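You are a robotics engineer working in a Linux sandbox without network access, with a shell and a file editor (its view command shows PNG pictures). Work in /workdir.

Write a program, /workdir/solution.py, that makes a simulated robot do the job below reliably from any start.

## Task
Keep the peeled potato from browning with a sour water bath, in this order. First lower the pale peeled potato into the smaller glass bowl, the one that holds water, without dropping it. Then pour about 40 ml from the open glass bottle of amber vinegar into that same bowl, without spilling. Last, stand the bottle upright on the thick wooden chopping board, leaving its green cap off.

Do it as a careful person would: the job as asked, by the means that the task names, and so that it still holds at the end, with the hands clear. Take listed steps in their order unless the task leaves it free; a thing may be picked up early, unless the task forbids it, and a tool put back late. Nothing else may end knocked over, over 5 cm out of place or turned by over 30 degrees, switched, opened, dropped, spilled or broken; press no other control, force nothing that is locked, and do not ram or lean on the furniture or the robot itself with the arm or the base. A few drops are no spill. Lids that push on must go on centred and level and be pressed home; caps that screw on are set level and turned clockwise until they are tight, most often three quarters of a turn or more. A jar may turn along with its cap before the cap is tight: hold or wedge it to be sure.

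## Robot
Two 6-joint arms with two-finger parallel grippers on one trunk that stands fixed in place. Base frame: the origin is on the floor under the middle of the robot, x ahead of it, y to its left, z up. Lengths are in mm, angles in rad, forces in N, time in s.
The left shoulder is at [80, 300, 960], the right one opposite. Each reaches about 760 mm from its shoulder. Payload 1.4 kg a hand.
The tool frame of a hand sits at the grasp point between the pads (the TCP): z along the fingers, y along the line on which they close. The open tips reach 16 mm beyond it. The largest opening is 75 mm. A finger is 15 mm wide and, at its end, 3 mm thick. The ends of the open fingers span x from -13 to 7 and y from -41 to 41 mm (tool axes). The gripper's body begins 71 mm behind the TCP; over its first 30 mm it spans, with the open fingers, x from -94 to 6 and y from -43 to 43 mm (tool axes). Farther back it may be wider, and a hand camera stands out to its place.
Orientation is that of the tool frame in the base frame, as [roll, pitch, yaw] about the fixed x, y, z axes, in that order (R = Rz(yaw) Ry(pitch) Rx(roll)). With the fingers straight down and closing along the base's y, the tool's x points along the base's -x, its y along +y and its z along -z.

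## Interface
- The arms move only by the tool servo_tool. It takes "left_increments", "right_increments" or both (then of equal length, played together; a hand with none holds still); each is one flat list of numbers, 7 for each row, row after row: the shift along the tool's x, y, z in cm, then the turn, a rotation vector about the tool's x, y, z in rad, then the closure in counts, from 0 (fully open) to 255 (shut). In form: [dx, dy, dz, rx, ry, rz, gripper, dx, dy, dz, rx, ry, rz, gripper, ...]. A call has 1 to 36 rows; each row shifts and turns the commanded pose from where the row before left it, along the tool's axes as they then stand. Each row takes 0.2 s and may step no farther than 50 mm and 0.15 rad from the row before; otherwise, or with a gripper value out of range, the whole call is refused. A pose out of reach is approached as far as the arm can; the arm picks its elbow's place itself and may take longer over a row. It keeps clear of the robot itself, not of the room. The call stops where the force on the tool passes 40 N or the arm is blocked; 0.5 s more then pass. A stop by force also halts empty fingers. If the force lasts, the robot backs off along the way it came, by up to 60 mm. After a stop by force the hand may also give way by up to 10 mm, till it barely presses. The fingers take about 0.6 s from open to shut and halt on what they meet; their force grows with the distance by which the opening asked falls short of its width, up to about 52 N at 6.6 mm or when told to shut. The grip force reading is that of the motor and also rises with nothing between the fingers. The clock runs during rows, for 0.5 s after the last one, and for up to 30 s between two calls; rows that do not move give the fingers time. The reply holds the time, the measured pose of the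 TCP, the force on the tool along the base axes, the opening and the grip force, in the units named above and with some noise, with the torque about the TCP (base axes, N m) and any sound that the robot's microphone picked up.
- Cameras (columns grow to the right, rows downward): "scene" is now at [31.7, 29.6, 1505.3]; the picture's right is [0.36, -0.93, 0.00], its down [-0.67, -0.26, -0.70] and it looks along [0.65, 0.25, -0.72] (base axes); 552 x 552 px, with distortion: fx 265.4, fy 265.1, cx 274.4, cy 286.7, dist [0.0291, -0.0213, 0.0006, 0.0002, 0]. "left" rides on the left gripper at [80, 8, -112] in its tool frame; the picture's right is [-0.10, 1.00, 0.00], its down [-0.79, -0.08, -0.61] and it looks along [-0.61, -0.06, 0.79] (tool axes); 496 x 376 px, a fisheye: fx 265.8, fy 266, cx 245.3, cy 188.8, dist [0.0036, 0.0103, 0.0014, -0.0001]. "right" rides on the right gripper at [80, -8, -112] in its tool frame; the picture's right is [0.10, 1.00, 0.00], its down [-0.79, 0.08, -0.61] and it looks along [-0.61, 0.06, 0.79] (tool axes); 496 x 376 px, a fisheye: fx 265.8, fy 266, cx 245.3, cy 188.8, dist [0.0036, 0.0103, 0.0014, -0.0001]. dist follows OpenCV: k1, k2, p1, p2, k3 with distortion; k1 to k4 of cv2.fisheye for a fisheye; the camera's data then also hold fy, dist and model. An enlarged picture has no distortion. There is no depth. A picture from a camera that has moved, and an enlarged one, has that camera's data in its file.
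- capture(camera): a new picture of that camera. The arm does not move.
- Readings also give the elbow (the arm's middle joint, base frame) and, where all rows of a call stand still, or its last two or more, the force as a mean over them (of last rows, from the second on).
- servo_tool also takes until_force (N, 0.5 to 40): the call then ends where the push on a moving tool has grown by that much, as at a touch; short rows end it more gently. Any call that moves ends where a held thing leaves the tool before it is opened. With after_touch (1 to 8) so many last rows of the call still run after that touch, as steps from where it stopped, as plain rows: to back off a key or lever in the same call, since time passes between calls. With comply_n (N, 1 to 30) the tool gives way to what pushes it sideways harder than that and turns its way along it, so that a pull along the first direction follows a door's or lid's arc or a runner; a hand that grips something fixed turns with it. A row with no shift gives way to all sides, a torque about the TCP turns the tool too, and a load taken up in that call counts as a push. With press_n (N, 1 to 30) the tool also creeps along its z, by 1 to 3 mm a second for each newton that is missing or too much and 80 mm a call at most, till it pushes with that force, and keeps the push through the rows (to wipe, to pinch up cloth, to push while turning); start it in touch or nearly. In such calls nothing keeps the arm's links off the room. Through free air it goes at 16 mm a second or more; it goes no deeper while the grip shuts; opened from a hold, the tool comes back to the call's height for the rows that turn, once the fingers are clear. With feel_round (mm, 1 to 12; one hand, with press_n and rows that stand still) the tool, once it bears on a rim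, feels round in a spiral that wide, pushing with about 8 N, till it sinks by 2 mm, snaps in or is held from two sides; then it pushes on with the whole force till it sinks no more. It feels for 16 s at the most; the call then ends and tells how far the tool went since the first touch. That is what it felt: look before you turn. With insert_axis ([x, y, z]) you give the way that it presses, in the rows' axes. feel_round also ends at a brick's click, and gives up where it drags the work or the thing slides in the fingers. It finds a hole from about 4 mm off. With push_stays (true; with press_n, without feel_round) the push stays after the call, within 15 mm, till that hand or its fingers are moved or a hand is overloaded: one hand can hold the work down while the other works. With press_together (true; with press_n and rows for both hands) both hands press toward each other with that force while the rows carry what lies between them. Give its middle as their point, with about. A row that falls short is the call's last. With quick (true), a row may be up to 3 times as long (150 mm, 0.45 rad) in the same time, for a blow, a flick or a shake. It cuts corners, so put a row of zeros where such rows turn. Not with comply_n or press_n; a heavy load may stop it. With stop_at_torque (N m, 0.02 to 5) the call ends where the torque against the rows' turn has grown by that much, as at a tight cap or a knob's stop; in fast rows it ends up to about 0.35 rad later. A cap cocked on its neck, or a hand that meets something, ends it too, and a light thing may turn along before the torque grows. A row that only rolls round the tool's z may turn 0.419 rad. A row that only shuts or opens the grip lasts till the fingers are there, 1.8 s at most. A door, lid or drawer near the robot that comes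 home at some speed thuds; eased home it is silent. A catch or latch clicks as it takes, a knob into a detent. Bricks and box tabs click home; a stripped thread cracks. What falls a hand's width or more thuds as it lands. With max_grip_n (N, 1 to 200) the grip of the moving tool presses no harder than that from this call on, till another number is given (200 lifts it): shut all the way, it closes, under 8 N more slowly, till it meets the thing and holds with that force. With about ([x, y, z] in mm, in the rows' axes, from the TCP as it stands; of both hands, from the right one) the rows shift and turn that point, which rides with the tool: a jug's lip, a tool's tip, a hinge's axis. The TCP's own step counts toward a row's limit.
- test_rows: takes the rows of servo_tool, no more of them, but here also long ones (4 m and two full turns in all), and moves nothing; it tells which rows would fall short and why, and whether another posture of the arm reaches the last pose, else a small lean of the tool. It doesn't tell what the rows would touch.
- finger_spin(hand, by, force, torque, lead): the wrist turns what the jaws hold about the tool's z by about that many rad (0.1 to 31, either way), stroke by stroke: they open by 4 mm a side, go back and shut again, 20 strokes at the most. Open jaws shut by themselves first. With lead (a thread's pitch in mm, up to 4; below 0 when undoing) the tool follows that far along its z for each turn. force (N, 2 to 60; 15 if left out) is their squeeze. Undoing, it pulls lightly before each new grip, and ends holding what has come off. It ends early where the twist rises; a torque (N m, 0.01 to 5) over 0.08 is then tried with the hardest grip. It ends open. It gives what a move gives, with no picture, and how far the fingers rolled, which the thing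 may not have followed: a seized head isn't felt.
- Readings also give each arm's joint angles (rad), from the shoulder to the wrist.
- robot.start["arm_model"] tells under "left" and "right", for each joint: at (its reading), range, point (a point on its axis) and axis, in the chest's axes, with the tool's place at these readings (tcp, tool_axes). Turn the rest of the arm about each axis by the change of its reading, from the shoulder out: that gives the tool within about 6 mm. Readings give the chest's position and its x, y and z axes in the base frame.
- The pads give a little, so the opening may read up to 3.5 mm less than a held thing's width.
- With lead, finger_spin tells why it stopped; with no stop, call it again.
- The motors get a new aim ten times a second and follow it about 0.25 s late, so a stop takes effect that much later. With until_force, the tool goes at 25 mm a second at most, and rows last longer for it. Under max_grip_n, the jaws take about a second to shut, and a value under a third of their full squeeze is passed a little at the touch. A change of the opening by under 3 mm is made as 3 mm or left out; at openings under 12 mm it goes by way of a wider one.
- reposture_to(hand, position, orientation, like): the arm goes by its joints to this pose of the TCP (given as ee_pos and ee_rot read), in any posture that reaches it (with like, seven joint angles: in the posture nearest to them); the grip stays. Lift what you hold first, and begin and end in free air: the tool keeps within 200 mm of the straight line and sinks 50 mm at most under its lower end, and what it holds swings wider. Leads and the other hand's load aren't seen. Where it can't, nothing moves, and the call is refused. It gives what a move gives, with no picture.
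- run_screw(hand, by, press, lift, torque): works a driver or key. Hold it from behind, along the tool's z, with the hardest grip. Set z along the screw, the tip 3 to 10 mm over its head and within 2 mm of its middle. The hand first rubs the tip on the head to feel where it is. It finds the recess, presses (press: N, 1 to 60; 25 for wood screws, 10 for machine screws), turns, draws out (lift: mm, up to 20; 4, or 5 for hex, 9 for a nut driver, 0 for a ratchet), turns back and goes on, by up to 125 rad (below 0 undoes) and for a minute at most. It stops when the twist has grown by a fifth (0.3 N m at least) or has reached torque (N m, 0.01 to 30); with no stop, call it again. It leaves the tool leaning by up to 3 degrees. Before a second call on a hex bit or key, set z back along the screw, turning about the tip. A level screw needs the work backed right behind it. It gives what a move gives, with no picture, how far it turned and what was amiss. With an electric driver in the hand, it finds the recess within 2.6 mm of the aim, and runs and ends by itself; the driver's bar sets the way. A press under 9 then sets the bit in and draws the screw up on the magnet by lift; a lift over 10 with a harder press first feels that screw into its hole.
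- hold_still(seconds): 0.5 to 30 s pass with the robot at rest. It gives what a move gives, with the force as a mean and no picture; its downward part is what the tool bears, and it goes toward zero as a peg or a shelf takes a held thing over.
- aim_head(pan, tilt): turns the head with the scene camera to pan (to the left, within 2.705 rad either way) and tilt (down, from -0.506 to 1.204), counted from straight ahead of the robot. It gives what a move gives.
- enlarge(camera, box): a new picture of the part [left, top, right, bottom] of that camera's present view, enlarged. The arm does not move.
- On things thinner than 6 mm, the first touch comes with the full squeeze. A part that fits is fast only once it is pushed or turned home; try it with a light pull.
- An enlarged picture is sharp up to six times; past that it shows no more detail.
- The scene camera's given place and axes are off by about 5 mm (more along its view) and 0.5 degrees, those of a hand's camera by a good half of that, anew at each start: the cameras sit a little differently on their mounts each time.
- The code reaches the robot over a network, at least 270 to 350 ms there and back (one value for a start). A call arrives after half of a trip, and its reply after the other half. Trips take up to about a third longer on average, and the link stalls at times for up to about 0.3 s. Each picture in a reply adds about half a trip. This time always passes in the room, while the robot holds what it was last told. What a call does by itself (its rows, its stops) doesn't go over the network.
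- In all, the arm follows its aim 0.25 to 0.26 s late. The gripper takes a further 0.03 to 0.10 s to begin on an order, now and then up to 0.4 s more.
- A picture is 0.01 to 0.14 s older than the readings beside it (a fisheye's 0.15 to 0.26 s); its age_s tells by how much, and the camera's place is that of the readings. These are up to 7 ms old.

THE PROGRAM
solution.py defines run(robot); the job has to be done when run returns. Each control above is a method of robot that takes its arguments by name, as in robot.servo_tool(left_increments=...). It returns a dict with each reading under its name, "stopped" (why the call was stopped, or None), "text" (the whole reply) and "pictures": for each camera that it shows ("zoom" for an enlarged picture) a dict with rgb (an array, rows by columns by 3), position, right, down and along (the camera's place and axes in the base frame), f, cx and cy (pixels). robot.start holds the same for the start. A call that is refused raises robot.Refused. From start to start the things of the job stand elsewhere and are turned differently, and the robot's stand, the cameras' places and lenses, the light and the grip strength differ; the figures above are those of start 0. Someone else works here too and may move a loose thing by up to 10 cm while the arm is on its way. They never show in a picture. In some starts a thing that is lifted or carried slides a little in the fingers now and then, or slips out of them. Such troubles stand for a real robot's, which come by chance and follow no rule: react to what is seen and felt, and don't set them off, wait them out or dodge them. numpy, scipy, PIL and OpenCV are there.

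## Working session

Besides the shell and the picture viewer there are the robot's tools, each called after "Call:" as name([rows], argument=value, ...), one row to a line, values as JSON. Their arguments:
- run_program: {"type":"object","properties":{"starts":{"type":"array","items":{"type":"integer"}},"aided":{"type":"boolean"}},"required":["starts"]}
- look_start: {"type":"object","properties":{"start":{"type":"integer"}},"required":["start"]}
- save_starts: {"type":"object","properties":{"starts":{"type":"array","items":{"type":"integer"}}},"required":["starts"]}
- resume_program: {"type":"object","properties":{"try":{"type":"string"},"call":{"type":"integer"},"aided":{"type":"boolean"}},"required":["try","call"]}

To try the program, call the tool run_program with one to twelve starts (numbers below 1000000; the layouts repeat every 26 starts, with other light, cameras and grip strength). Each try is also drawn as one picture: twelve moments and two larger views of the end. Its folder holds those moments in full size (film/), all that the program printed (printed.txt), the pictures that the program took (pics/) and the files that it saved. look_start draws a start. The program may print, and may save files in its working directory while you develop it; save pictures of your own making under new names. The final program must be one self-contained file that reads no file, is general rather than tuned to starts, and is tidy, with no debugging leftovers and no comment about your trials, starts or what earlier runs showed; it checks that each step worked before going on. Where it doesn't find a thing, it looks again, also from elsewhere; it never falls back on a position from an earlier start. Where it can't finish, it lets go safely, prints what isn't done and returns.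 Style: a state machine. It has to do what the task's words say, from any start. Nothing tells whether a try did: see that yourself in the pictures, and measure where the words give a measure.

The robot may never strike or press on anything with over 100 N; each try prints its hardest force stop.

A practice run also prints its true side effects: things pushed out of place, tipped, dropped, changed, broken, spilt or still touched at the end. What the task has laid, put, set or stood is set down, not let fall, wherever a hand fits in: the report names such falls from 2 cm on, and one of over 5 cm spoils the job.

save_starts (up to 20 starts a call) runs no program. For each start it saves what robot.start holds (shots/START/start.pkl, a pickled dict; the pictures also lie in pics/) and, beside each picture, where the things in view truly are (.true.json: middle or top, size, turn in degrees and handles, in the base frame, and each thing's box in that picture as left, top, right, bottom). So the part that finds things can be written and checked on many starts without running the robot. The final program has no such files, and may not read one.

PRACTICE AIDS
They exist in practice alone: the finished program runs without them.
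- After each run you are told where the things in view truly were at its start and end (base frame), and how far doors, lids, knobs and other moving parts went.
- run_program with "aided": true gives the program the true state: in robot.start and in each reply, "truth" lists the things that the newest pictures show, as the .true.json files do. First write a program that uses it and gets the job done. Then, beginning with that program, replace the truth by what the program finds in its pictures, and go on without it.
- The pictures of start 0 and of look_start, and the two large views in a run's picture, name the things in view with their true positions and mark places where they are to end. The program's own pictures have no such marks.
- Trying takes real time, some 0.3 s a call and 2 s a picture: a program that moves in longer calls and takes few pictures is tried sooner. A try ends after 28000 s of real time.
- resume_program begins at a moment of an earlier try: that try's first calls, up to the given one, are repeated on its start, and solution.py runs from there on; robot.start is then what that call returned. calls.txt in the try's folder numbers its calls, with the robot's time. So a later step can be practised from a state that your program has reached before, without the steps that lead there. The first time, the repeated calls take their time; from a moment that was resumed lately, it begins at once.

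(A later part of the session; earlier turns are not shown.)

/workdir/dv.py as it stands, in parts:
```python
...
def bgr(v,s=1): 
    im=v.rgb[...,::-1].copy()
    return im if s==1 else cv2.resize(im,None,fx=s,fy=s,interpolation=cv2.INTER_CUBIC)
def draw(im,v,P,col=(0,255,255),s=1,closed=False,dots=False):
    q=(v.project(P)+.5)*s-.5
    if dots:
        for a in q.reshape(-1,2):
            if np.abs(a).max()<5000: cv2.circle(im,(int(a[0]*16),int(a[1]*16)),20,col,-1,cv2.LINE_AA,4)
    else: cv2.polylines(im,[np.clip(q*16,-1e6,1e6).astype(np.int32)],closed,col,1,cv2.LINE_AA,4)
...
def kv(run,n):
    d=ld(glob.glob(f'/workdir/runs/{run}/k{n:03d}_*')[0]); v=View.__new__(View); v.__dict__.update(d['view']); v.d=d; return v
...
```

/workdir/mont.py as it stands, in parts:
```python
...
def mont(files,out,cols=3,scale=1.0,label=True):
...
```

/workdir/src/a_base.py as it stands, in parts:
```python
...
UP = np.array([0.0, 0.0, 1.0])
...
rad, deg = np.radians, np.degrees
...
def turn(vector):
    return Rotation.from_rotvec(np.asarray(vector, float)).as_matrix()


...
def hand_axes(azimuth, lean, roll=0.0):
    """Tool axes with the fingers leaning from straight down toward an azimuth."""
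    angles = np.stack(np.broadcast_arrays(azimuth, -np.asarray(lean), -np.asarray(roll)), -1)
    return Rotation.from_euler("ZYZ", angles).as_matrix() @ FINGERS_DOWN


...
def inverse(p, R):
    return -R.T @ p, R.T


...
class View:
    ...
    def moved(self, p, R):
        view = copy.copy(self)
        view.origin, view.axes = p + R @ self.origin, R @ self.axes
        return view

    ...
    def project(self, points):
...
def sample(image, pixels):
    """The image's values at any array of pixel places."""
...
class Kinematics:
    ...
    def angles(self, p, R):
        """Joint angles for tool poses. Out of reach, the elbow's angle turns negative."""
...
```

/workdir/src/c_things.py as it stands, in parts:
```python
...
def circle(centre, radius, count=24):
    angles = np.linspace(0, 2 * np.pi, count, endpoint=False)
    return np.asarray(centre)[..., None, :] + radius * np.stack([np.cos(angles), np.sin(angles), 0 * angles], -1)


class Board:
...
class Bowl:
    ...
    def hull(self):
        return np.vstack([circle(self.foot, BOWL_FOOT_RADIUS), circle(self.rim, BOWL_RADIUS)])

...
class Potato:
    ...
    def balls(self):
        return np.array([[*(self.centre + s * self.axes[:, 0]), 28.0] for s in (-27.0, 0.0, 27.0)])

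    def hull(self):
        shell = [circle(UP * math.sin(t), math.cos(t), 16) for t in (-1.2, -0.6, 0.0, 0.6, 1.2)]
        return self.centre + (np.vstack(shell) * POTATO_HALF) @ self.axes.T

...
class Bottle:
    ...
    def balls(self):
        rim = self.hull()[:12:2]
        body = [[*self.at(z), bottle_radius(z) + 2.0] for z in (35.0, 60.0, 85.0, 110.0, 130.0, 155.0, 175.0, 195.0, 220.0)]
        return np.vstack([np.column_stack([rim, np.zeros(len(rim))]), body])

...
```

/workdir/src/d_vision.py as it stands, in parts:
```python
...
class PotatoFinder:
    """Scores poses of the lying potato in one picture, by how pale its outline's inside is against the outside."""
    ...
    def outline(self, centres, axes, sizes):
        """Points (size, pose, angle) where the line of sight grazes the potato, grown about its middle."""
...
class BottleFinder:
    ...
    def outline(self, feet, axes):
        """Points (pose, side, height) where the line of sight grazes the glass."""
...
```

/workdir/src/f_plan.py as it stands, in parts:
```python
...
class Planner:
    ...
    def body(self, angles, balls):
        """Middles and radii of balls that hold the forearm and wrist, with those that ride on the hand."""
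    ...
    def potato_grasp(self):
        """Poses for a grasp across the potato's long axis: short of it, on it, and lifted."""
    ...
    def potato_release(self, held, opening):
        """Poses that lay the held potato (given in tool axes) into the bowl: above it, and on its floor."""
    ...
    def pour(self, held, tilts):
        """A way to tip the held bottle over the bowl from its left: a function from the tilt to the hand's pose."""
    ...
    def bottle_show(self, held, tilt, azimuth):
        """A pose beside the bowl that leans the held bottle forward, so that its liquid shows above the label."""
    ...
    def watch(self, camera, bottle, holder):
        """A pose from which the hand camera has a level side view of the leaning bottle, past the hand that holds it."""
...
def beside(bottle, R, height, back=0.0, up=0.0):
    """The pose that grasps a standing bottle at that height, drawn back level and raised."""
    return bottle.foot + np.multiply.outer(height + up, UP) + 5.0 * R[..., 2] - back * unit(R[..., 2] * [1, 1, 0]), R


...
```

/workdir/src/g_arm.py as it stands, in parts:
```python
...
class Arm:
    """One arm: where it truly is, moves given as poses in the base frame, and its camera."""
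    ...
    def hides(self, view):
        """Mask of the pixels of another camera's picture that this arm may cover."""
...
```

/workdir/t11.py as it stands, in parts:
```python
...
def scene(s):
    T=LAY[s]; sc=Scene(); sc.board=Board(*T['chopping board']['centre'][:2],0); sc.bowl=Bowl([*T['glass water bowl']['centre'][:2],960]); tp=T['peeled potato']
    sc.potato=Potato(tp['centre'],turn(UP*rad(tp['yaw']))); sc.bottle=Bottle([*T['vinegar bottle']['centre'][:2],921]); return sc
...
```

View /workdir/runs/012_start2/film.png

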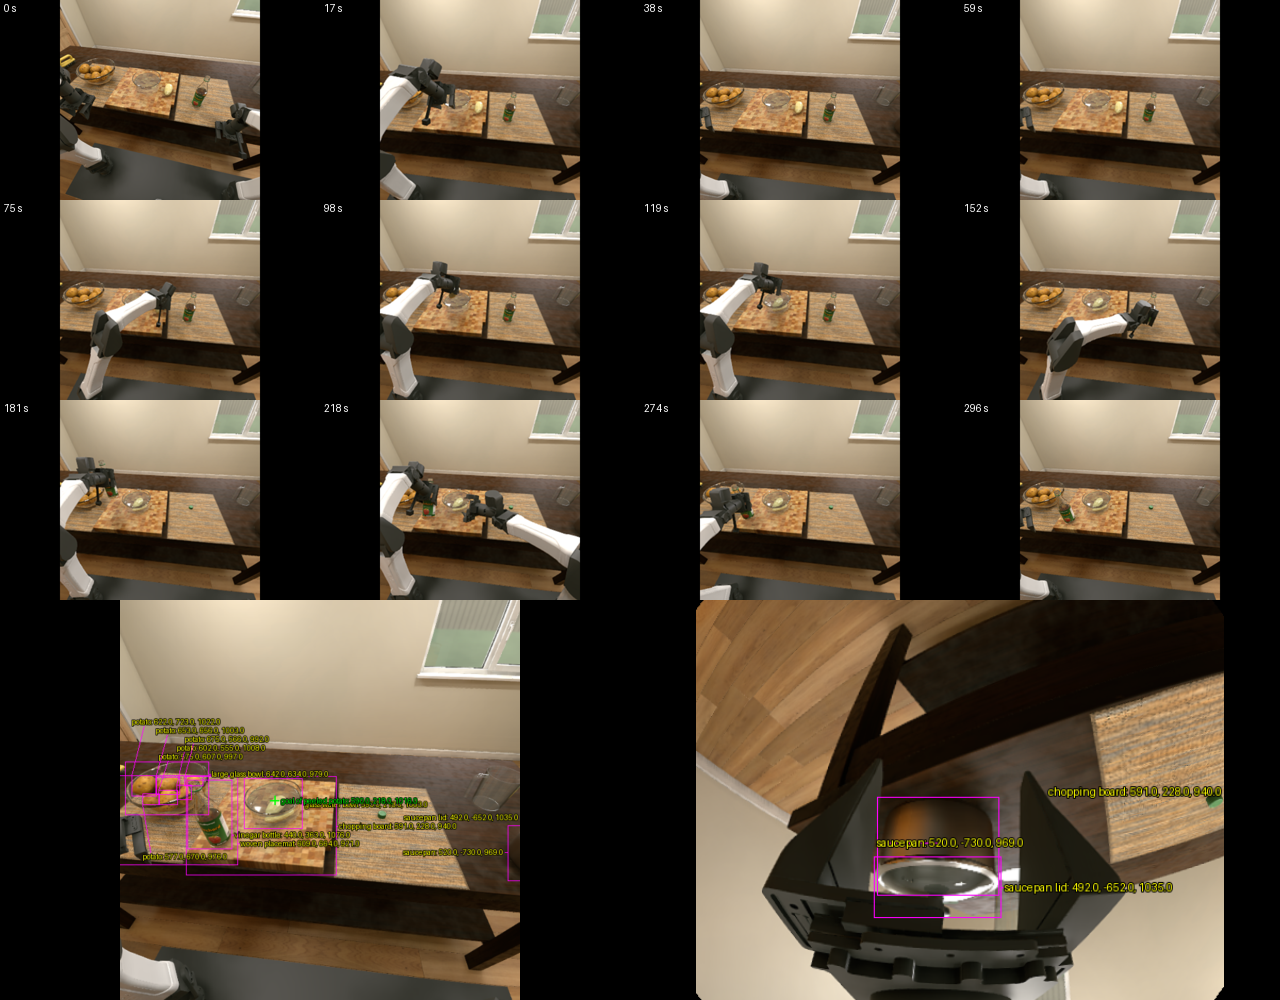

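```bash
cd /workdir/runs/012_start2 && grep -v -E '^(route|plan|find board|board|mount)' log.txt | cut -c1-190 | head -170
```

```text
STATE clear_view
  move l 9 [ 264.   476.2 1060.7] err [-1.  -3.8  0.7] [-0.2  0.3  0. ] w 74.9 t 2.6
  move r 13 [ 263.7 -482.5 1057.7] err [-1.3 -2.5 -2.3] [ 0.4  0.5 -0. ] w 74.9 t 6.1
STATE survey
bowl [587.4 218.8] 0.889 0.158
potato [571.3  66.2  -0. ] 0.733 0.903
bottle [ 527.5 -135.9  918.7] 0.478 0.892 0.716
STATE pick_potato
  move l 13 [ 408.9  214.8 1118. ] err [-1.8 -1.   3.9] [-0.3  0.3  0.1] w 74.9 t 16.6
locate 178 172 0.123 [-5.1  3.6 -2. ] [-0.7 -4.4 -2. ]
  move l 10 [ 521.1   56.7 1035.1] err [-3.  -0.8 -2. ] [-0.3  0.6  0. ] w 74.9 t 20.8
locate 89 77 0.236 [-5.6  2.5 -5.6] [ 0.7  0.6 -0.1]
potato [589.   67.2  -0. ] 0.234 0.679
potato at [17.6  0.9  0. ] -0.883 1.133
  move l 4 [ 538.6   58.6 1006.9] err [-2.5 -1.2 -1.4] [-0.1  0.2 -0.2] w 74.9 t 23.6
  move l 2 [ 540.9   59.2 1007.5] err [-0.2 -0.6 -0.8] [ 0.   0.1 -0.1] w 74.9 t 25.0
locate 146 119 0.288 [-2.1 -0.1 -0.8] [-0.1 -0.1 -0.3]
potato [595.3  67.9   0. ] 0.191 0.578
potato at [23.9  1.7  0. ] -0.657 4.328
SETBACK the potato is not where it was
STATE recover
  move l 5 [ 527.1   57.2 1035.2] err [ 2.9 -0.3 -1.9] [-0.4  0.4 -0. ] w 74.9 t 31.4
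  move l 22 [ 265.   480.6 1060.8] err [0.  0.6 0.8] [-0.4  0.3 -0.1] w 74.9 t 37.1
STATE survey
bowl [587.4 218.7] 0.891 0.159
potato [571.5  66.2  -0. ] 0.735 0.905
bottle [ 527.5 -135.9  918.9] 0.514 0.892 0.719
STATE pick_potato
  move l 13 [ 419.1  225.4 1096.1] err [ 1.  -0.6  1.7] [-0.2  0.2  0.1] w 74.9 t 45.6
locate 113 109 0.136 [ 1.5 -1.3  2.5] [-0.5 -0.9  0.2]
  move l 10 [ 519.9   56.2 1041.5] err [-2.7 -0.9  2.3] [-0.7  0.2  0.1] w 74.9 t 49.6
locate 62 53 0.24 [-0.9  2.6 -3. ] [ 0.8  0.7 -0. ]
potato [595.2  66.9   0.1] 0.25 0.701
potato at [23.8  0.7  0. ] -1.937 4.919
SETBACK the potato is not where it was
STATE recover
  move l 22 [ 264.3  477.9 1062.3] err [-0.7 -2.1  2.3] [-0.2 -0.  -0. ] w 74.9 t 59.4
STATE survey
bowl [587.4 218.6] 0.889 0.158
potato [571.4  66.3  -0. ] 0.733 0.903
bottle [ 527.2 -135.8  919.1] 0.536 0.894 0.716
STATE pick_potato
  move l 13 [ 418.5  230.4 1097.8] err [0.7 1.7 1. ] [-0.3  0.3  0.1] w 74.9 t 68.0
locate 111 102 0.091 [ 0.2 -1.9  1.5] [-0.4 -0.8  0.1]
  move l 10 [ 522.5   55.4 1039.8] err [-0.9 -1.5 -0.2] [-0.5  0.4  0.1] w 74.9 t 72.2
locate 68 59 0.309 [-1.3  2.5 -2.6] [ 0.6  0.6 -0.1]
potato [588.3  67.2  -0. ] 0.244 0.738
potato at [16.9  0.9  0. ] -0.917 1.242
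  move l 4 [ 538.9   60.3 1012.7] err [-1.   1.1  1.9] [-0.1  0.2  0.4] w 74.9 t 75.0
locate 127 105 0.254 [-1.7 -0.9 -1. ] [-0.  -0.1 -0.3]
potato [587.8  68.3   0. ] 0.253 0.646
potato at [16.4  2.1  0. ] 0.27 2.274
  move l 6 [567.3  66.7 987.6] err [-1.   0.8  1.4] [0.4 0.6 0.3] w 74.9 t 78.2
  move l 7 [569.4  65.4 987.7] err [ 1.2 -0.6  1.5] [-0.2  0.2 -0.1] w 51.8 t 81.6
grip 51.8 27.8
  move l 8 [570.2  65.1 988.1] err [ 2.  -0.9  1.9] [-0.3  0.1  0. ] w 51.8 t 84.1
  move l 9 [ 568.8   68.9 1088.4] err [ 0.5  3.2 -3.8] [0.1 1.  0.2] w 51.8 t 86.8
STATE lower_potato
bowl [475.2 321.7] 0.571 0.091
BOWL MOVED [-112.1  103.     0. ]
  move l 14 [ 467.9  320.2 1101. ] err [-0.9  0.8  0.9] [0.2 0.5 0.2] w 51.8 t 91.8
locate 23 23 0.076 [-0.4 -1.8  2.9] [-0.1 -0.6  0.1]
bowl [588.3 219.7] 0.876 0.207
BOWL MOVED [ 113.1 -102.     0. ]
STATE lower_potato
bowl [588.2 218.1] 0.896 0.148
  move l 9 [ 582.7  223.2 1097.8] err [-2.3  1.1 -1.7] [-0.   1.1  0.2] w 51.8 t 97.7
bowl [587.6 219.7] 0.982 0.142
  move l 10 [ 586.2  221.8 1019.7] err [ 1.2 -0.2  6.2] [-0.1 -0.8 -0. ] w 51.8 t 102.4
  move l 2 [ 586.5  221.5 1018.2] err [ 1.5 -0.5  4.7] [-0.1 -0.7 -0. ] w 51.8 t 103.7
  move l 2 [ 586.4  221.5 1016.3] err [ 1.4 -0.5  2.9] [-0.  -0.6 -0. ] w 51.8 t 105.0
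  move l 7 [589.9 220.6 995.8] err [ 4.9 -1.5  5.3] [-0.2 -1.5 -0.1] w 51.8 t 108.0
  move l 12 [588.7 221.  995. ] err [ 3.7 -1.1  4.6] [-0.  -1.3 -0.1] w 51.8 t 111.3
borne at 1.56
  move l 4 [585.1 222.2 995.9] err [0.1 0.2 0.9] [ 0.2 -0.  -0. ] w 51.8 t 113.0
  move l 5 [583.9 222.6 995.1] err [-1.1  0.6  0. ] [ 0.2  0.4 -0.1] w 71.9 t 115.1
  move l 10 [ 583.9  222.3 1090.5] err [-1.1  0.3 -9. ] [ 0.3  1.6 -0.1] w 71.9 t 118.7
  move l 17 [ 262.9  478.7 1056.9] err [-2.1 -1.3 -3.1] [-1.1  1.1  0.6] w 74.9 t 123.3
STATE survey
bowl [587.5 218.7] 0.884 0.161
potato [601.  219.5   2.8] 0.488 0.823
bottle [ 527.1 -135.7  919.3] 0.574 0.892 0.712
STATE pick_bottle
  move r 22 [ 364.8   15.3 1149.3] err [-0.5  1.2 -1.2] [-0.1  0.1  0.2] w 74.9 t 133.5
locate 91 87 0.177 [-5.4  6.7 -2.6] [ 2.  -0.8  0.5]
  move r 22 [ 266.9 -479.6 1058.5] err [ 1.9  0.4 -1.5] [ 0.2  0.2 -0.2] w 74.9 t 140.0
  move l 13 [ 414.5  223.6 1100.3] err [-0.7  0.1 -0.6] [-0.2  0.7  0.5] w 74.9 t 143.9
locate 124 119 0.162 [ 0.8 -0.1 -0.1] [ 0.1 -0.3  0.4]
  move l 12 [ 410.4  -64.9 1046.2] err [-0.1 -0.2  2. ] [0.  0.7 0.2] w 74.9 t 148.2
sight [ 3.5 -5.6  7.7] [-0.1  1.3] 0.427 0.64
  move l 8 [ 482.1 -110.7 1002.8] err [-0.2 -0.2 -6.4] [0.9 1.1 0.3] w 74.9 t 151.7
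  move l 2 [ 483.3 -111.5 1005.5] err [ 0.9 -1.  -3.7] [0.4 0.7 0.2] w 74.9 t 153.0
  move l 2 [ 483.7 -112.6 1005.3] err [ 1.3 -2.1 -3.9] [ 0.1  0.3 -0. ] w 74.9 t 154.3
  move l 2 [ 483.  -111.6 1003.9] err [ 0.6 -1.  -5.3] [0.3 0.4 0. ] w 74.9 t 155.7
  move l 2 [ 482.4 -110.1 1004.8] err [ 0.   0.4 -4.4] [ 0.3  0.3 -0.2] w 74.9 t 157.0
sight [0.5 0.7 3.7] [0.1 0.2] 0.0 0.599
  move l 9 [ 532.9 -139.  1017.2] err [-1.2  2.   8. ] [-0.7 -0.7  0.2] w 74.9 t 160.7
  move l 2 [ 533.3 -139.9 1014.4] err [-0.9  1.1  5.2] [-0.3 -0.5 -0.1] w 74.9 t 162.0
  move l 2 [ 534.2 -140.  1010.9] err [0.1 1.1 1.7] [ 0.  -0.1  0.1] w 74.9 t 163.4
  move l 7 [ 534.1 -140.6 1010.5] err [-0.   0.4  1.3] [ 0.1  0.2 -0.3] w 64.0 t 166.5
grip 64.0 50.9
  move l 8 [ 536.  -141.3 1013.3] err [ 1.9 -0.3  4.1] [-0.4 -0.1 -0.1] w 64.0 t 169.0
  move l 10 [ 506.8 -124.3 1058.6] err [  2.6  -1.5 -10.6] [ 0.7  0.5 -0.4] w 64.0 t 172.0
  move l 8 [ 443.4  -86.2 1151.5] err [ 3.3 -2.2 -7.7] [ 0.7  0.6 -0.1] w 64.0 t 175.2
STATE approach_bowl
  move l 23 [ 579.   369.4 1146.3] err [-1.   1.5 -8.1] [0.1 1.2 0.4] w 64.0 t 181.3
bowl [587.9 219.6] 0.901 0.159
  move l 9 [ 467.8  345.8 1072.8] err [-4.   0.1 -7.1] [-0.3  1.2 -0.1] w 64.0 t 185.4
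  move l 2 [ 469.   345.6 1076.1] err [-2.8 -0.  -3.8] [ 0.   0.9 -0. ] w 64.0 t 186.7
  move r 29 [ 440.8  128.4 1118.6] err [-0.1 -1.2 -2.7] [-0.3  0.2  0. ] w 74.9 t 194.6
STATE measure
first sighting [-1.2  9.5 -9.5] [ 0.   0.4 -0. ]
level 134.0 0.339 0.247
MEASURE slid [-0.1  0.1 -0.1] [ 0.  0. -0.] 0.802 0.685 tilt 39.326 level 134.272 0.339 V 355.359
POURED 0.0 tilt error 0.0
STATE sip
bowl [588.7 216. ] 0.875 0.141
  move l 13 [ 580.5  377.  1110.5] err [ 1.1  0.5 -3.4] [-0.   1.  -0.1] w 64.0 t 200.5
  move l 9 [ 580.4  377.6 1118.3] err [ 1.1 -0.4  1.2] [-0.1  0.7  0.3] w 64.0 t 203.2
  move l 8 [ 580.7  379.2 1119.7] err [1.5 1.  1.3] [-0.4  0.4  0.2] w 64.0 t 205.7
  move l 27 [ 581.   378.9 1118.5] err [1.8 0.7 0.1] [0.1 0.5 0.4] w 64.0 t 212.0
SIP want 9.0 tilt 81.327 reached 81.022 81.271 for 7.8 lip [ 1.6 18.3 93.7]
  move l 7 [ 581.4  376.8 1108.1] err [ 2.1  0.3 -5.8] [0.1 0.7 0.7] w 64.0 t 214.4
  move l 13 [ 473.1  344.9 1077.5] err [ 1.3 -0.8 -2.3] [-0.   0.7 -0.2] w 64.0 t 217.9
STATE measure
level 130.2 0.474 0.166
MEASURE slid [0.  0.  0.5] [ 0. -0. -0.] 0.823 0.686 tilt 39.147 level 130.195 0.474 V 345.24
POURED 10.12 tilt error -0.175
STATE sip
bowl [588.7 216. ] 0.876 0.142
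  move l 13 [ 581.   375.9 1111.7] err [ 1.7 -0.6 -2.2] [-0.1  0.8  0.3] w 64.0 t 223.8
  move l 10 [ 579.9  378.6 1120. ] err [0.6 0.6 2.6] [-0.1  0.2  0.4] w 64.0 t 226.8
  move l 8 [ 579.5  379.3 1120. ] err [0.3 1.  1.4] [-0.   0.6  0.2] w 64.0 t 229.3
  move l 6 [ 579.4  379.2 1119.8] err [0.2 0.9 1.2] [-0.   0.6  0.2] w 64.0 t 231.5
SIP want 20.916 tilt 82.899 reached 83.029 83.028 for 3.7 lip [-0.1 18.3 91.3]
  move l 7 [ 579.7  376.6 1109.9] err [ 0.3  0.1 -4. ] [0.1 0.5 0.4] w 64.0 t 233.8
  move l 13 [ 472.1  346.1 1077.2] err [ 0.2  0.4 -2.6] [ 0.   0.4 -0.2] w 64.0 t 237.3
STATE measure
level 123.2 0.544 0.113
MEASURE slid [-0.2 -0.1 -0.1] [-0. -0.  0.] 0.81 0.678 tilt 38.771 level 123.043 0.544 V 326.68
POURED 28.68 tilt error -0.405
STATE sip
bowl [588.7 216.1] 0.873 0.144
  move l 13 [ 581.1  376.5 1113.3] err [ 1.7  0.  -0.7] [-0.1  0.5  0.1] w 64.0 t 243.0
  move l 10 [ 579.8  378.5 1121.9] err [0.6 0.5 4.5] [-0.   0.1  0.3] w 64.0 t 245.9
  move l 2 [ 579.3  378.5 1120.4] err [0.1 0.5 3. ] [ 0.  -0.1  0.3] w 64.0 t 247.2
  move l 8 [ 579.5  378.8 1120. ] err [0.4 0.5 1.2] [-0.1  0.   0.3] w 64.0 t 249.7
  move l 11 [ 579.5  378.7 1119.6] err [0.4 0.4 0.9] [0.  0.1 0.2] w 64.0 t 252.8
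SIP want 11.32 tilt 83.21 reached 83.129 83.183 for 4.6 lip [-0.1 17.5 90.5]
  move l 7 [ 581.3  377.1 1108.8] err [ 2.   0.6 -5.1] [-0.   0.3  0.2] w 64.0 t 255.2
  move l 13 [ 473.8  346.  1076.2] err [ 2.   0.3 -3.6] [-0.1  0.1 -0.2] w 64.0 t 258.7
STATE measure
level 118.2 0.552 0.092
MEASURE slid [-0.5  0.   0.4] [-0.   0.1  0. ] 0.812 0.674 tilt 38.571 level 118.224 0.552 V 313.693
POURED 41.667 tilt error -0.336
STATE put_bottle_down
  move r 29 [ 265.4 -481.2 1060.1] err [ 0.4 -1.2  0.1] [ 0.1 -0.2 -0.1] w 74.9 t 267.5
bowl [587.9 219.5] 0.893 0.154
  move l 9 [ 454.6  366.5 1101.8] err [ 2.  -1.3  2.8] [ 0.3 -0.1 -0.3] w 64.0 t 271.6
  move l 6 [ 454.4  368.5 1074.8] err [1.9 0.7 0.7] [0.3 0.  0. ] w 64.0 t 273.7
  move l 8 [ 453.3  368.4 1048.4] err [0.8 0.6 2.3] [ 0.3 -0.2  0.1] w 64.0 t 276.2
  move l 12 [ 451.2  368.1 1041.5] err [-1.4  0.3 -4.5] [-0.2  1.   0.2] w 64.0 t 279.6
borne at -7.542
  move l 4 [ 452.3  368.2 1042.2] err [-0.3  0.4  0.7] [0.  0.1 0.1] w 64.0 t 281.3
  move l 5 [ 453.2  368.2 1043.5] err [0.6 0.4 1.9] [ 0.1 -0.3  0.1] w 74.9 t 283.5
  move l 11 [ 351.1  349.  1097.9] err [ 2.  -1.   3.8] [ 0.2 -0.3 -0.2] w 74.9 t 287.2
  move l 12 [ 266.1  480.3 1058.2] err [ 1.1  0.3 -1.8] [-0.  -0.3 -0.7] w 74.9 t 290.8
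STATE survey
bowl [588.8 219.8] 0.88 0.171
potato [602.7 219.8   2.8] 0.471 0.832
```

```bash
cd /workdir && ls runs/012_start2/*.pkl | xargs -n1 basename | tr '\n' ' ' ; cat mont.py; cat > t19.py <<'E'
from dv import *
run='012_start2'
ims=[]
pot=Potato([571.3,66.2,983.5],turn(UP*0.0))
for n in (6,7,13,19,20):
    try: v=kv(run,n)
    except Exception as e: print(n,e); continue
    im=bgr(v)
    b=Board(588,228,0)
    F=PotatoFinder(v,b)
    o=F.outline(pot.centre[None],pot.axes[None],np.array([1.0]))[0,0]
    draw(im,v,o,dots=True)
    ims.append(im); ims.append(cv2.cvtColor((F.pale*255).astype(np.uint8),cv2.COLOR_GRAY2BGR))
cv2.imwrite('dbg/a.png',np.vstack([np.hstack(ims[0:4]),np.hstack(ims[6:10])]))
E
python3 t19.py
```

```text
k001_head.pkl k002_zoom.pkl k003_zoom.pkl k004_zoom.pkl k005_left.pkl k006_left.pkl k007_left.pkl k008_head.pkl k009_zoom.pkl k010_zoom.pkl k011_zoom.pkl k012_left.pkl k013_left.pkl k014_head.pkl k015_zoom.pkl k016_zoom.pkl k017_zoom.pkl k018_left.pkl k019_left.pkl k020_left.pkl k021_zoom.pkl k022_left.pkl k023_zoom.pkl k024_zoom.pkl k025_left.pkl k026_zoom.pkl k027_left.pkl k028_left.pkl k029_head.pkl k030_zoom.pkl k031_zoom.pkl k032_zoom.pkl k033_right.pkl k034_left.pkl k035_left.pkl k036_left.pkl k037_left.pkl k038_left.pkl k039_zoom.pkl k040_right.pkl k041_holder.pkl k042_zoom.pkl k043_right.pkl k044_holder.pkl k045_zoom.pkl k046_right.pkl k047_holder.pkl k048_zoom.pkl k049_right.pkl k050_holder.pkl k051_zoom.pkl k052_left.pkl k053_head.pkl k054_zoom.pkl k055_zoom.pkl k056_zoom.pkl import sys, cv2, numpy as np, glob, os
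def mont(files,out,cols=3,scale=1.0,label=True):
    ims=[]
    for f in files:
        im=cv2.imread(f) if isinstance(f,str) else f
        if scale!=1: im=cv2.resize(im,None,fx=scale,fy=scale,interpolation=cv2.INTER_AREA if scale<1 else cv2.INTER_CUBIC)
        if label and isinstance(f,str): cv2.putText(im,os.path.basename(f)[:-4],(5,16),0,.5,(0,255,255),1)
        ims.append(im)
    H=max(i.shape[0] for i in ims); W=max(i.shape[1] for i in ims)
    rows=(len(ims)+cols-1)//cols
    M=np.zeros((H*rows,W*cols,3),np.uint8)
    for k,i in enumerate(ims): M[k//cols*H:k//cols*H+i.shape[0],k%cols*W:k%cols*W+i.shape[1]]=i
    cv2.imwrite(out,M)
if __name__=='__main__':
    mont(sys.argv[4:],sys.argv[1],int(sys.argv[2]),float(sys.argv[3]))
```

View /workdir/dbg/a.png

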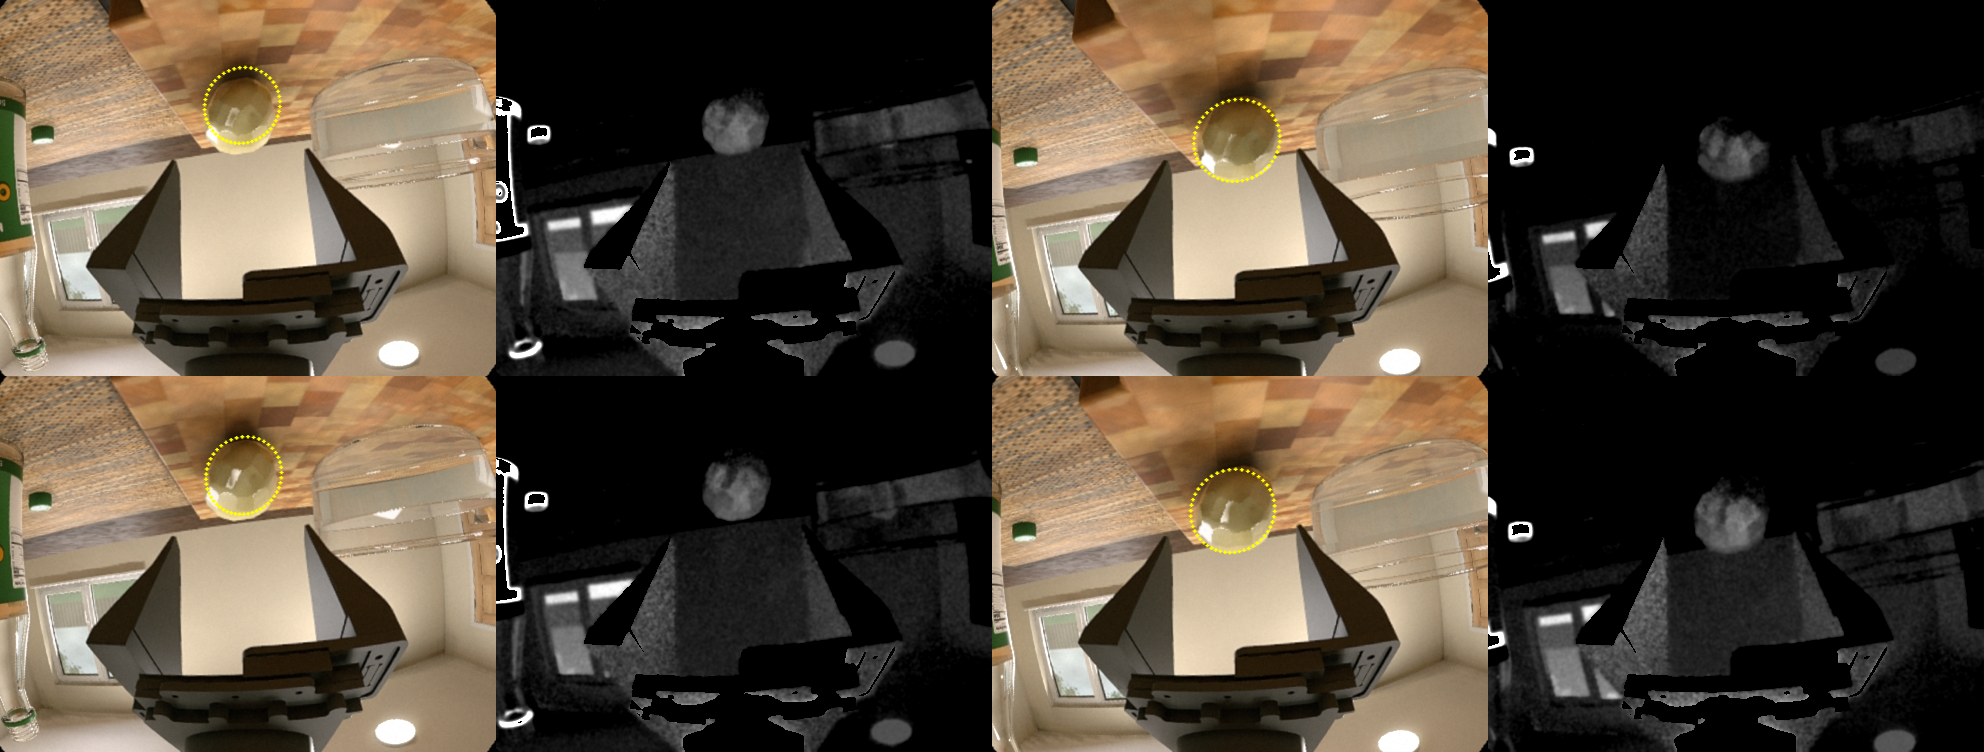

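```bash
cd /workdir && cat t15.py | head -70
```

```text
from t11 import *
for s in range(26):
    sc=scene(s); L=[]; dv.log=lambda *a:L.append(a); bt=sc.bottle; t0=time.time(); o='%2d'%s
    def last(k,ang): x=np.array(L[-1][1]); x[ang]=deg(x[ang]); return ' %s%s %.1f'%(k,str(x.round().astype(int).tolist()).replace(' ',''),L[-1][2])
    A=Arm(Rb,'left',sc); P=A.planner; B=Arm(Rb,'right',sc)
    g=P.potato_grasp(); o+=last('g',[1,2,3,5])
    if g: held=sc.potato.moved(*inverse(*g[1])); r=P.potato_release(held,72.); o+=' r%.1f'%L[-1][2]
    sc.potato=None; b=P.bottle_grasp(); o+=last('b',[0,1])
    if not b:
        b=B.planner.bottle_grasp(); o+=last('RB',[0,1]); held=bt.moved(*inverse(*beside(bt,*b))); sc.bottle=None
        st=B.planner.bottle_stand(held,lambda foot:(over(110.0, sc.board.outside(foot)) / 15.0) ** 2 + (over(np.linalg.norm((foot - A.kinematics.base)[..., :2], axis=-1), 560.0) / 25.0) ** 2); o+=last('rel',[2])
        bt=sc.bottle=held.moved(*st[0]); b=P.bottle_grasp(); o+=last('b',[0,1])
    if s in (0,1,2,8,16,22):
      held=bt.moved(*inverse(*beside(bt,*b))); A.held=held; A.opening=62; sc.bottle=None; f=P.pour(held,rad([30,55,75,92])); o+='\n    '+last('p',[0,1])
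      for sh in ((38,-.05),(50,-.25),(30,.1)):
        q=P.bottle_show(held,rad(sh[0]),sh[1]); o+=last('s',[3,4])
        B.planner.reserved=[P.body(P.angles(*x),A.balls()) for x in (q,f(rad(45)),f(rad(85)))]
        w=B.planner.watch(B.camera,held.moved(*q),q); o+=last('w',[3,4,5])
    print(o)
```

```bash
cd /workdir && cat > t20.py <<'E'
from dv import *
run='012_start2'
ims=[]
for n in (21,23,26,39,42,51):
    v=kv(run,n); ims.append(cv2.resize(bgr(v),(420,420),interpolation=cv2.INTER_AREA))
mont(ims,'dbg/a.png',3)
ims=[]
for n in (22,25,27,28,37,38,40,49,52):
    v=kv(run,n); ims.append(cv2.resize(bgr(v),(496,376),interpolation=cv2.INTER_AREA))
mont(ims,'dbg/b.png',3)
E
python3 t20.py
```

```text
(no output)
```

View /workdir/dbg/a.png

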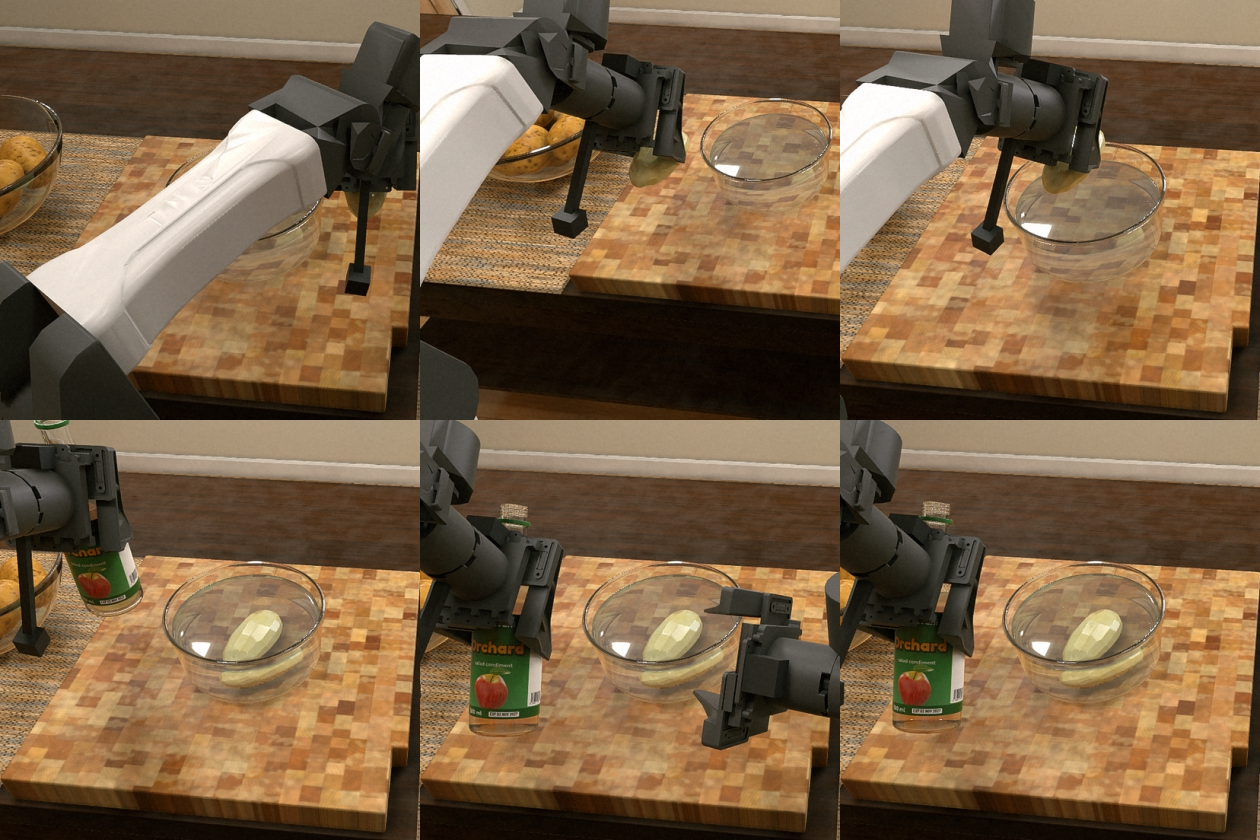

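View /workdir/dbg/b.png

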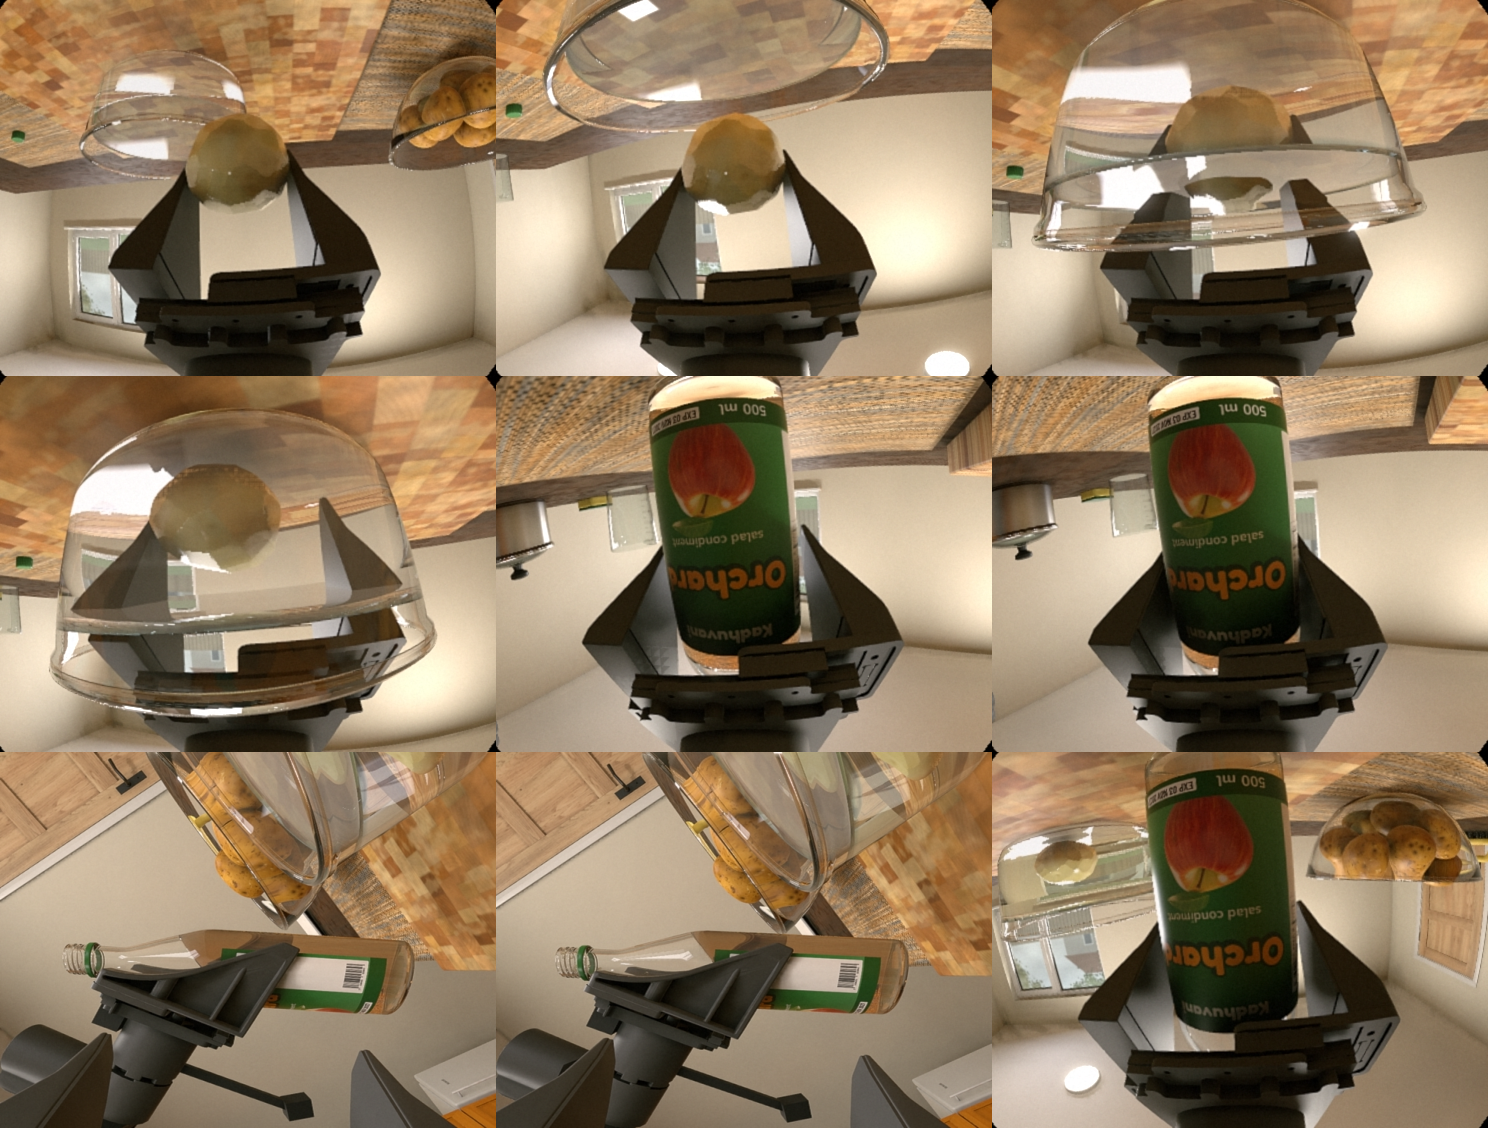

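```bash
cd /workdir && sed -n 1,30p t11.py; cat > t21.py <<'E'
from t11 import *
import dv
hv=kv('012_start2',1)
def share(sc,arms):
    v=hv; hid=np.zeros((v.height,v.width),bool)
    for a in arms: hid|=a.hides(v)
    px=v.project(circle(sc.bowl.rim,95.5,72)); return (1-sample(hid.astype(np.float32),px)).mean()
def pshare(sc,arms):
    v=hv; hid=np.zeros((v.height,v.width),bool)
    for a in arms: hid|=a.hides(v)
    px=v.project(sc.potato.hull()); return (1-sample(hid.astype(np.float32),px)).mean()
for s in range(26):
    sc=scene(s); bt=sc.bottle; o='%2d'%s
    A=Arm(Rb,'left',sc); P=A.planner; B=Arm(Rb,'right',sc)
    g=P.potato_grasp(); held=sc.potato.moved(*inverse(*g[1])); r=P.potato_release(held,72.)
    A.reading=g[0]; o+=' potato@before %.2f'%pshare(sc,[A])
    A.reading=g[2]; A.held=held; o+=' lifted %.2f'%share(sc,[A])
    A.reading=r[0]; o+=' above %.2f'%share(sc,[A])
    sc.potato=None
    b=(hand_axes(0.,rad(67)),90.)
    if s in (0,1,2,8,16,22):
      held=bt.moved(*inverse(*beside(bt,*b))); A.held=held; A.opening=62; sc.bottle=None; f=P.pour(held,rad([30,55,75,92]))
      p,R=f(0.); A.reading=(p+45*UP,R); o+=' hover %.2f'%share(sc,[A])
      for sh in ((38,-.05),(50,-.25),(30,.1)):
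        q=P.bottle_show(held,rad(sh[0]),sh[1])
        B.planner.reserved=[P.body(P.angles(*x),A.balls()) for x in (q,f(rad(45)),f(rad(85)))]
        w=B.planner.watch(B.camera,held.moved(*q),q); A.reading=q; B.reading=w; o+=' show %.2f'%share(sc,[A,B])
    print(o)
E
python3 t21.py
```

```text
from dv import *
import dv
LAY=ld('layouts.pkl'); S=ld('shots/0/start.pkl')
def scene(s):
    T=LAY[s]; sc=Scene(); sc.board=Board(*T['chopping board']['centre'][:2],0); sc.bowl=Bowl([*T['glass water bowl']['centre'][:2],960]); tp=T['peeled potato']
    sc.potato=Potato(tp['centre'],turn(UP*rad(tp['yaw']))); sc.bottle=Bottle([*T['vinegar bottle']['centre'][:2],921]); return sc
class Rb: start=S
if __name__=='__main__':
  for s in range(26):
    sc=scene(s); t0=time.time(); L=[]; dv.log=lambda *a:L.append(a)
    A=Arm(Rb,'left',sc); P=A.planner; o=''
    def last(k,ang): x=np.array(L[-1][1]); x[ang]=deg(x[ang]); return ' %s%s %.1f'%(k,str(x.round().astype(int).tolist()).replace(' ',''),L[-1][2])
    v=P.board_view(A.camera); o+=last('v',[3,4,5])
    g=P.potato_grasp(); o+=last('g',[1,2,3,5])
    if g: held=sc.potato.moved(*inverse(*g[1])); r=P.potato_release(held,70.); o+=last('r',[0,1,2,5])
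    sc.potato=None; b=P.bottle_grasp(); o+=last('b',[0,1])
    if not b:
        B=Arm(Rb,'right',sc); b=B.planner.bottle_grasp(); o+=last('RB',[0,1])
    if b:
        held=sc.bottle.moved(*inverse(*beside(sc.bottle,*b))); sc.bottle=None; P.pour(held,rad([0,30,55,75,92])); o+=last('p',[0,2])
    print('%2d'%s,o,'%.1f'%(time.time()-t0))
 0 potato@before 0.52 lifted 0.04 above 0.50 hover 1.00 show 0.55 show 0.61 show 0.58
 1 potato@before 0.03 lifted 0.18 above 0.53 hover 1.00 show 0.75 show 0.89 show 0.89
 2 potato@before 0.00 lifted 0.12 above 0.54 hover 1.00 show 0.68 show 0.68 show 0.72
 3 potato@before 0.81 lifted 0.23 above 0.51
 4 potato@before 0.12 lifted 0.04 above 0.55
 5 potato@before 0.00 lifted 0.18 above 0.48
 6 potato@before 0.06 lifted 0.15 above 0.55
 7 potato@before 0.84 lifted 0.22 above 0.73
 8 potato@before 0.16 lifted 0.01 above 0.40 hover 1.00 show 0.57 show 0.62 show 0.80
 9 potato@before 0.25 lifted 0.00 above 0.53
10 potato@before 0.36 lifted 0.10 above 0.76
11 potato@before 0.00 lifted 0.21 above 0.51
12 potato@before 0.86 lifted 0.19 above 0.62
13 potato@before 0.67 lifted 0.01 above 0.56
14 potato@before 0.20 lifted 0.00 above 0.51
15 potato@before 0.10 lifted 0.18 above 0.55
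16 potato@before 0.28 lifted 0.07 above 0.54 hover 1.00 show 0.70 show 0.62 show 0.70
17 potato@before 0.17 lifted 0.18 above 0.58
18 potato@before 0.14 lifted 0.00 above 0.54
19 potato@before 0.00 lifted 0.38 above 0.43
20 potato@before 0.05 lifted 0.00 above 0.74
21 potato@before 0.58 lifted 0.00 above 0.49
22 potato@before 0.54 lifted 0.12 above 0.70 hover 1.00 show 0.59 show 0.66 show 0.77
23 potato@before 0.65 lifted 0.08 above 0.51
24 potato@before 0.07 lifted 0.00 above 0.49
25 potato@before 0.03 lifted 0.11 above 0.61
```

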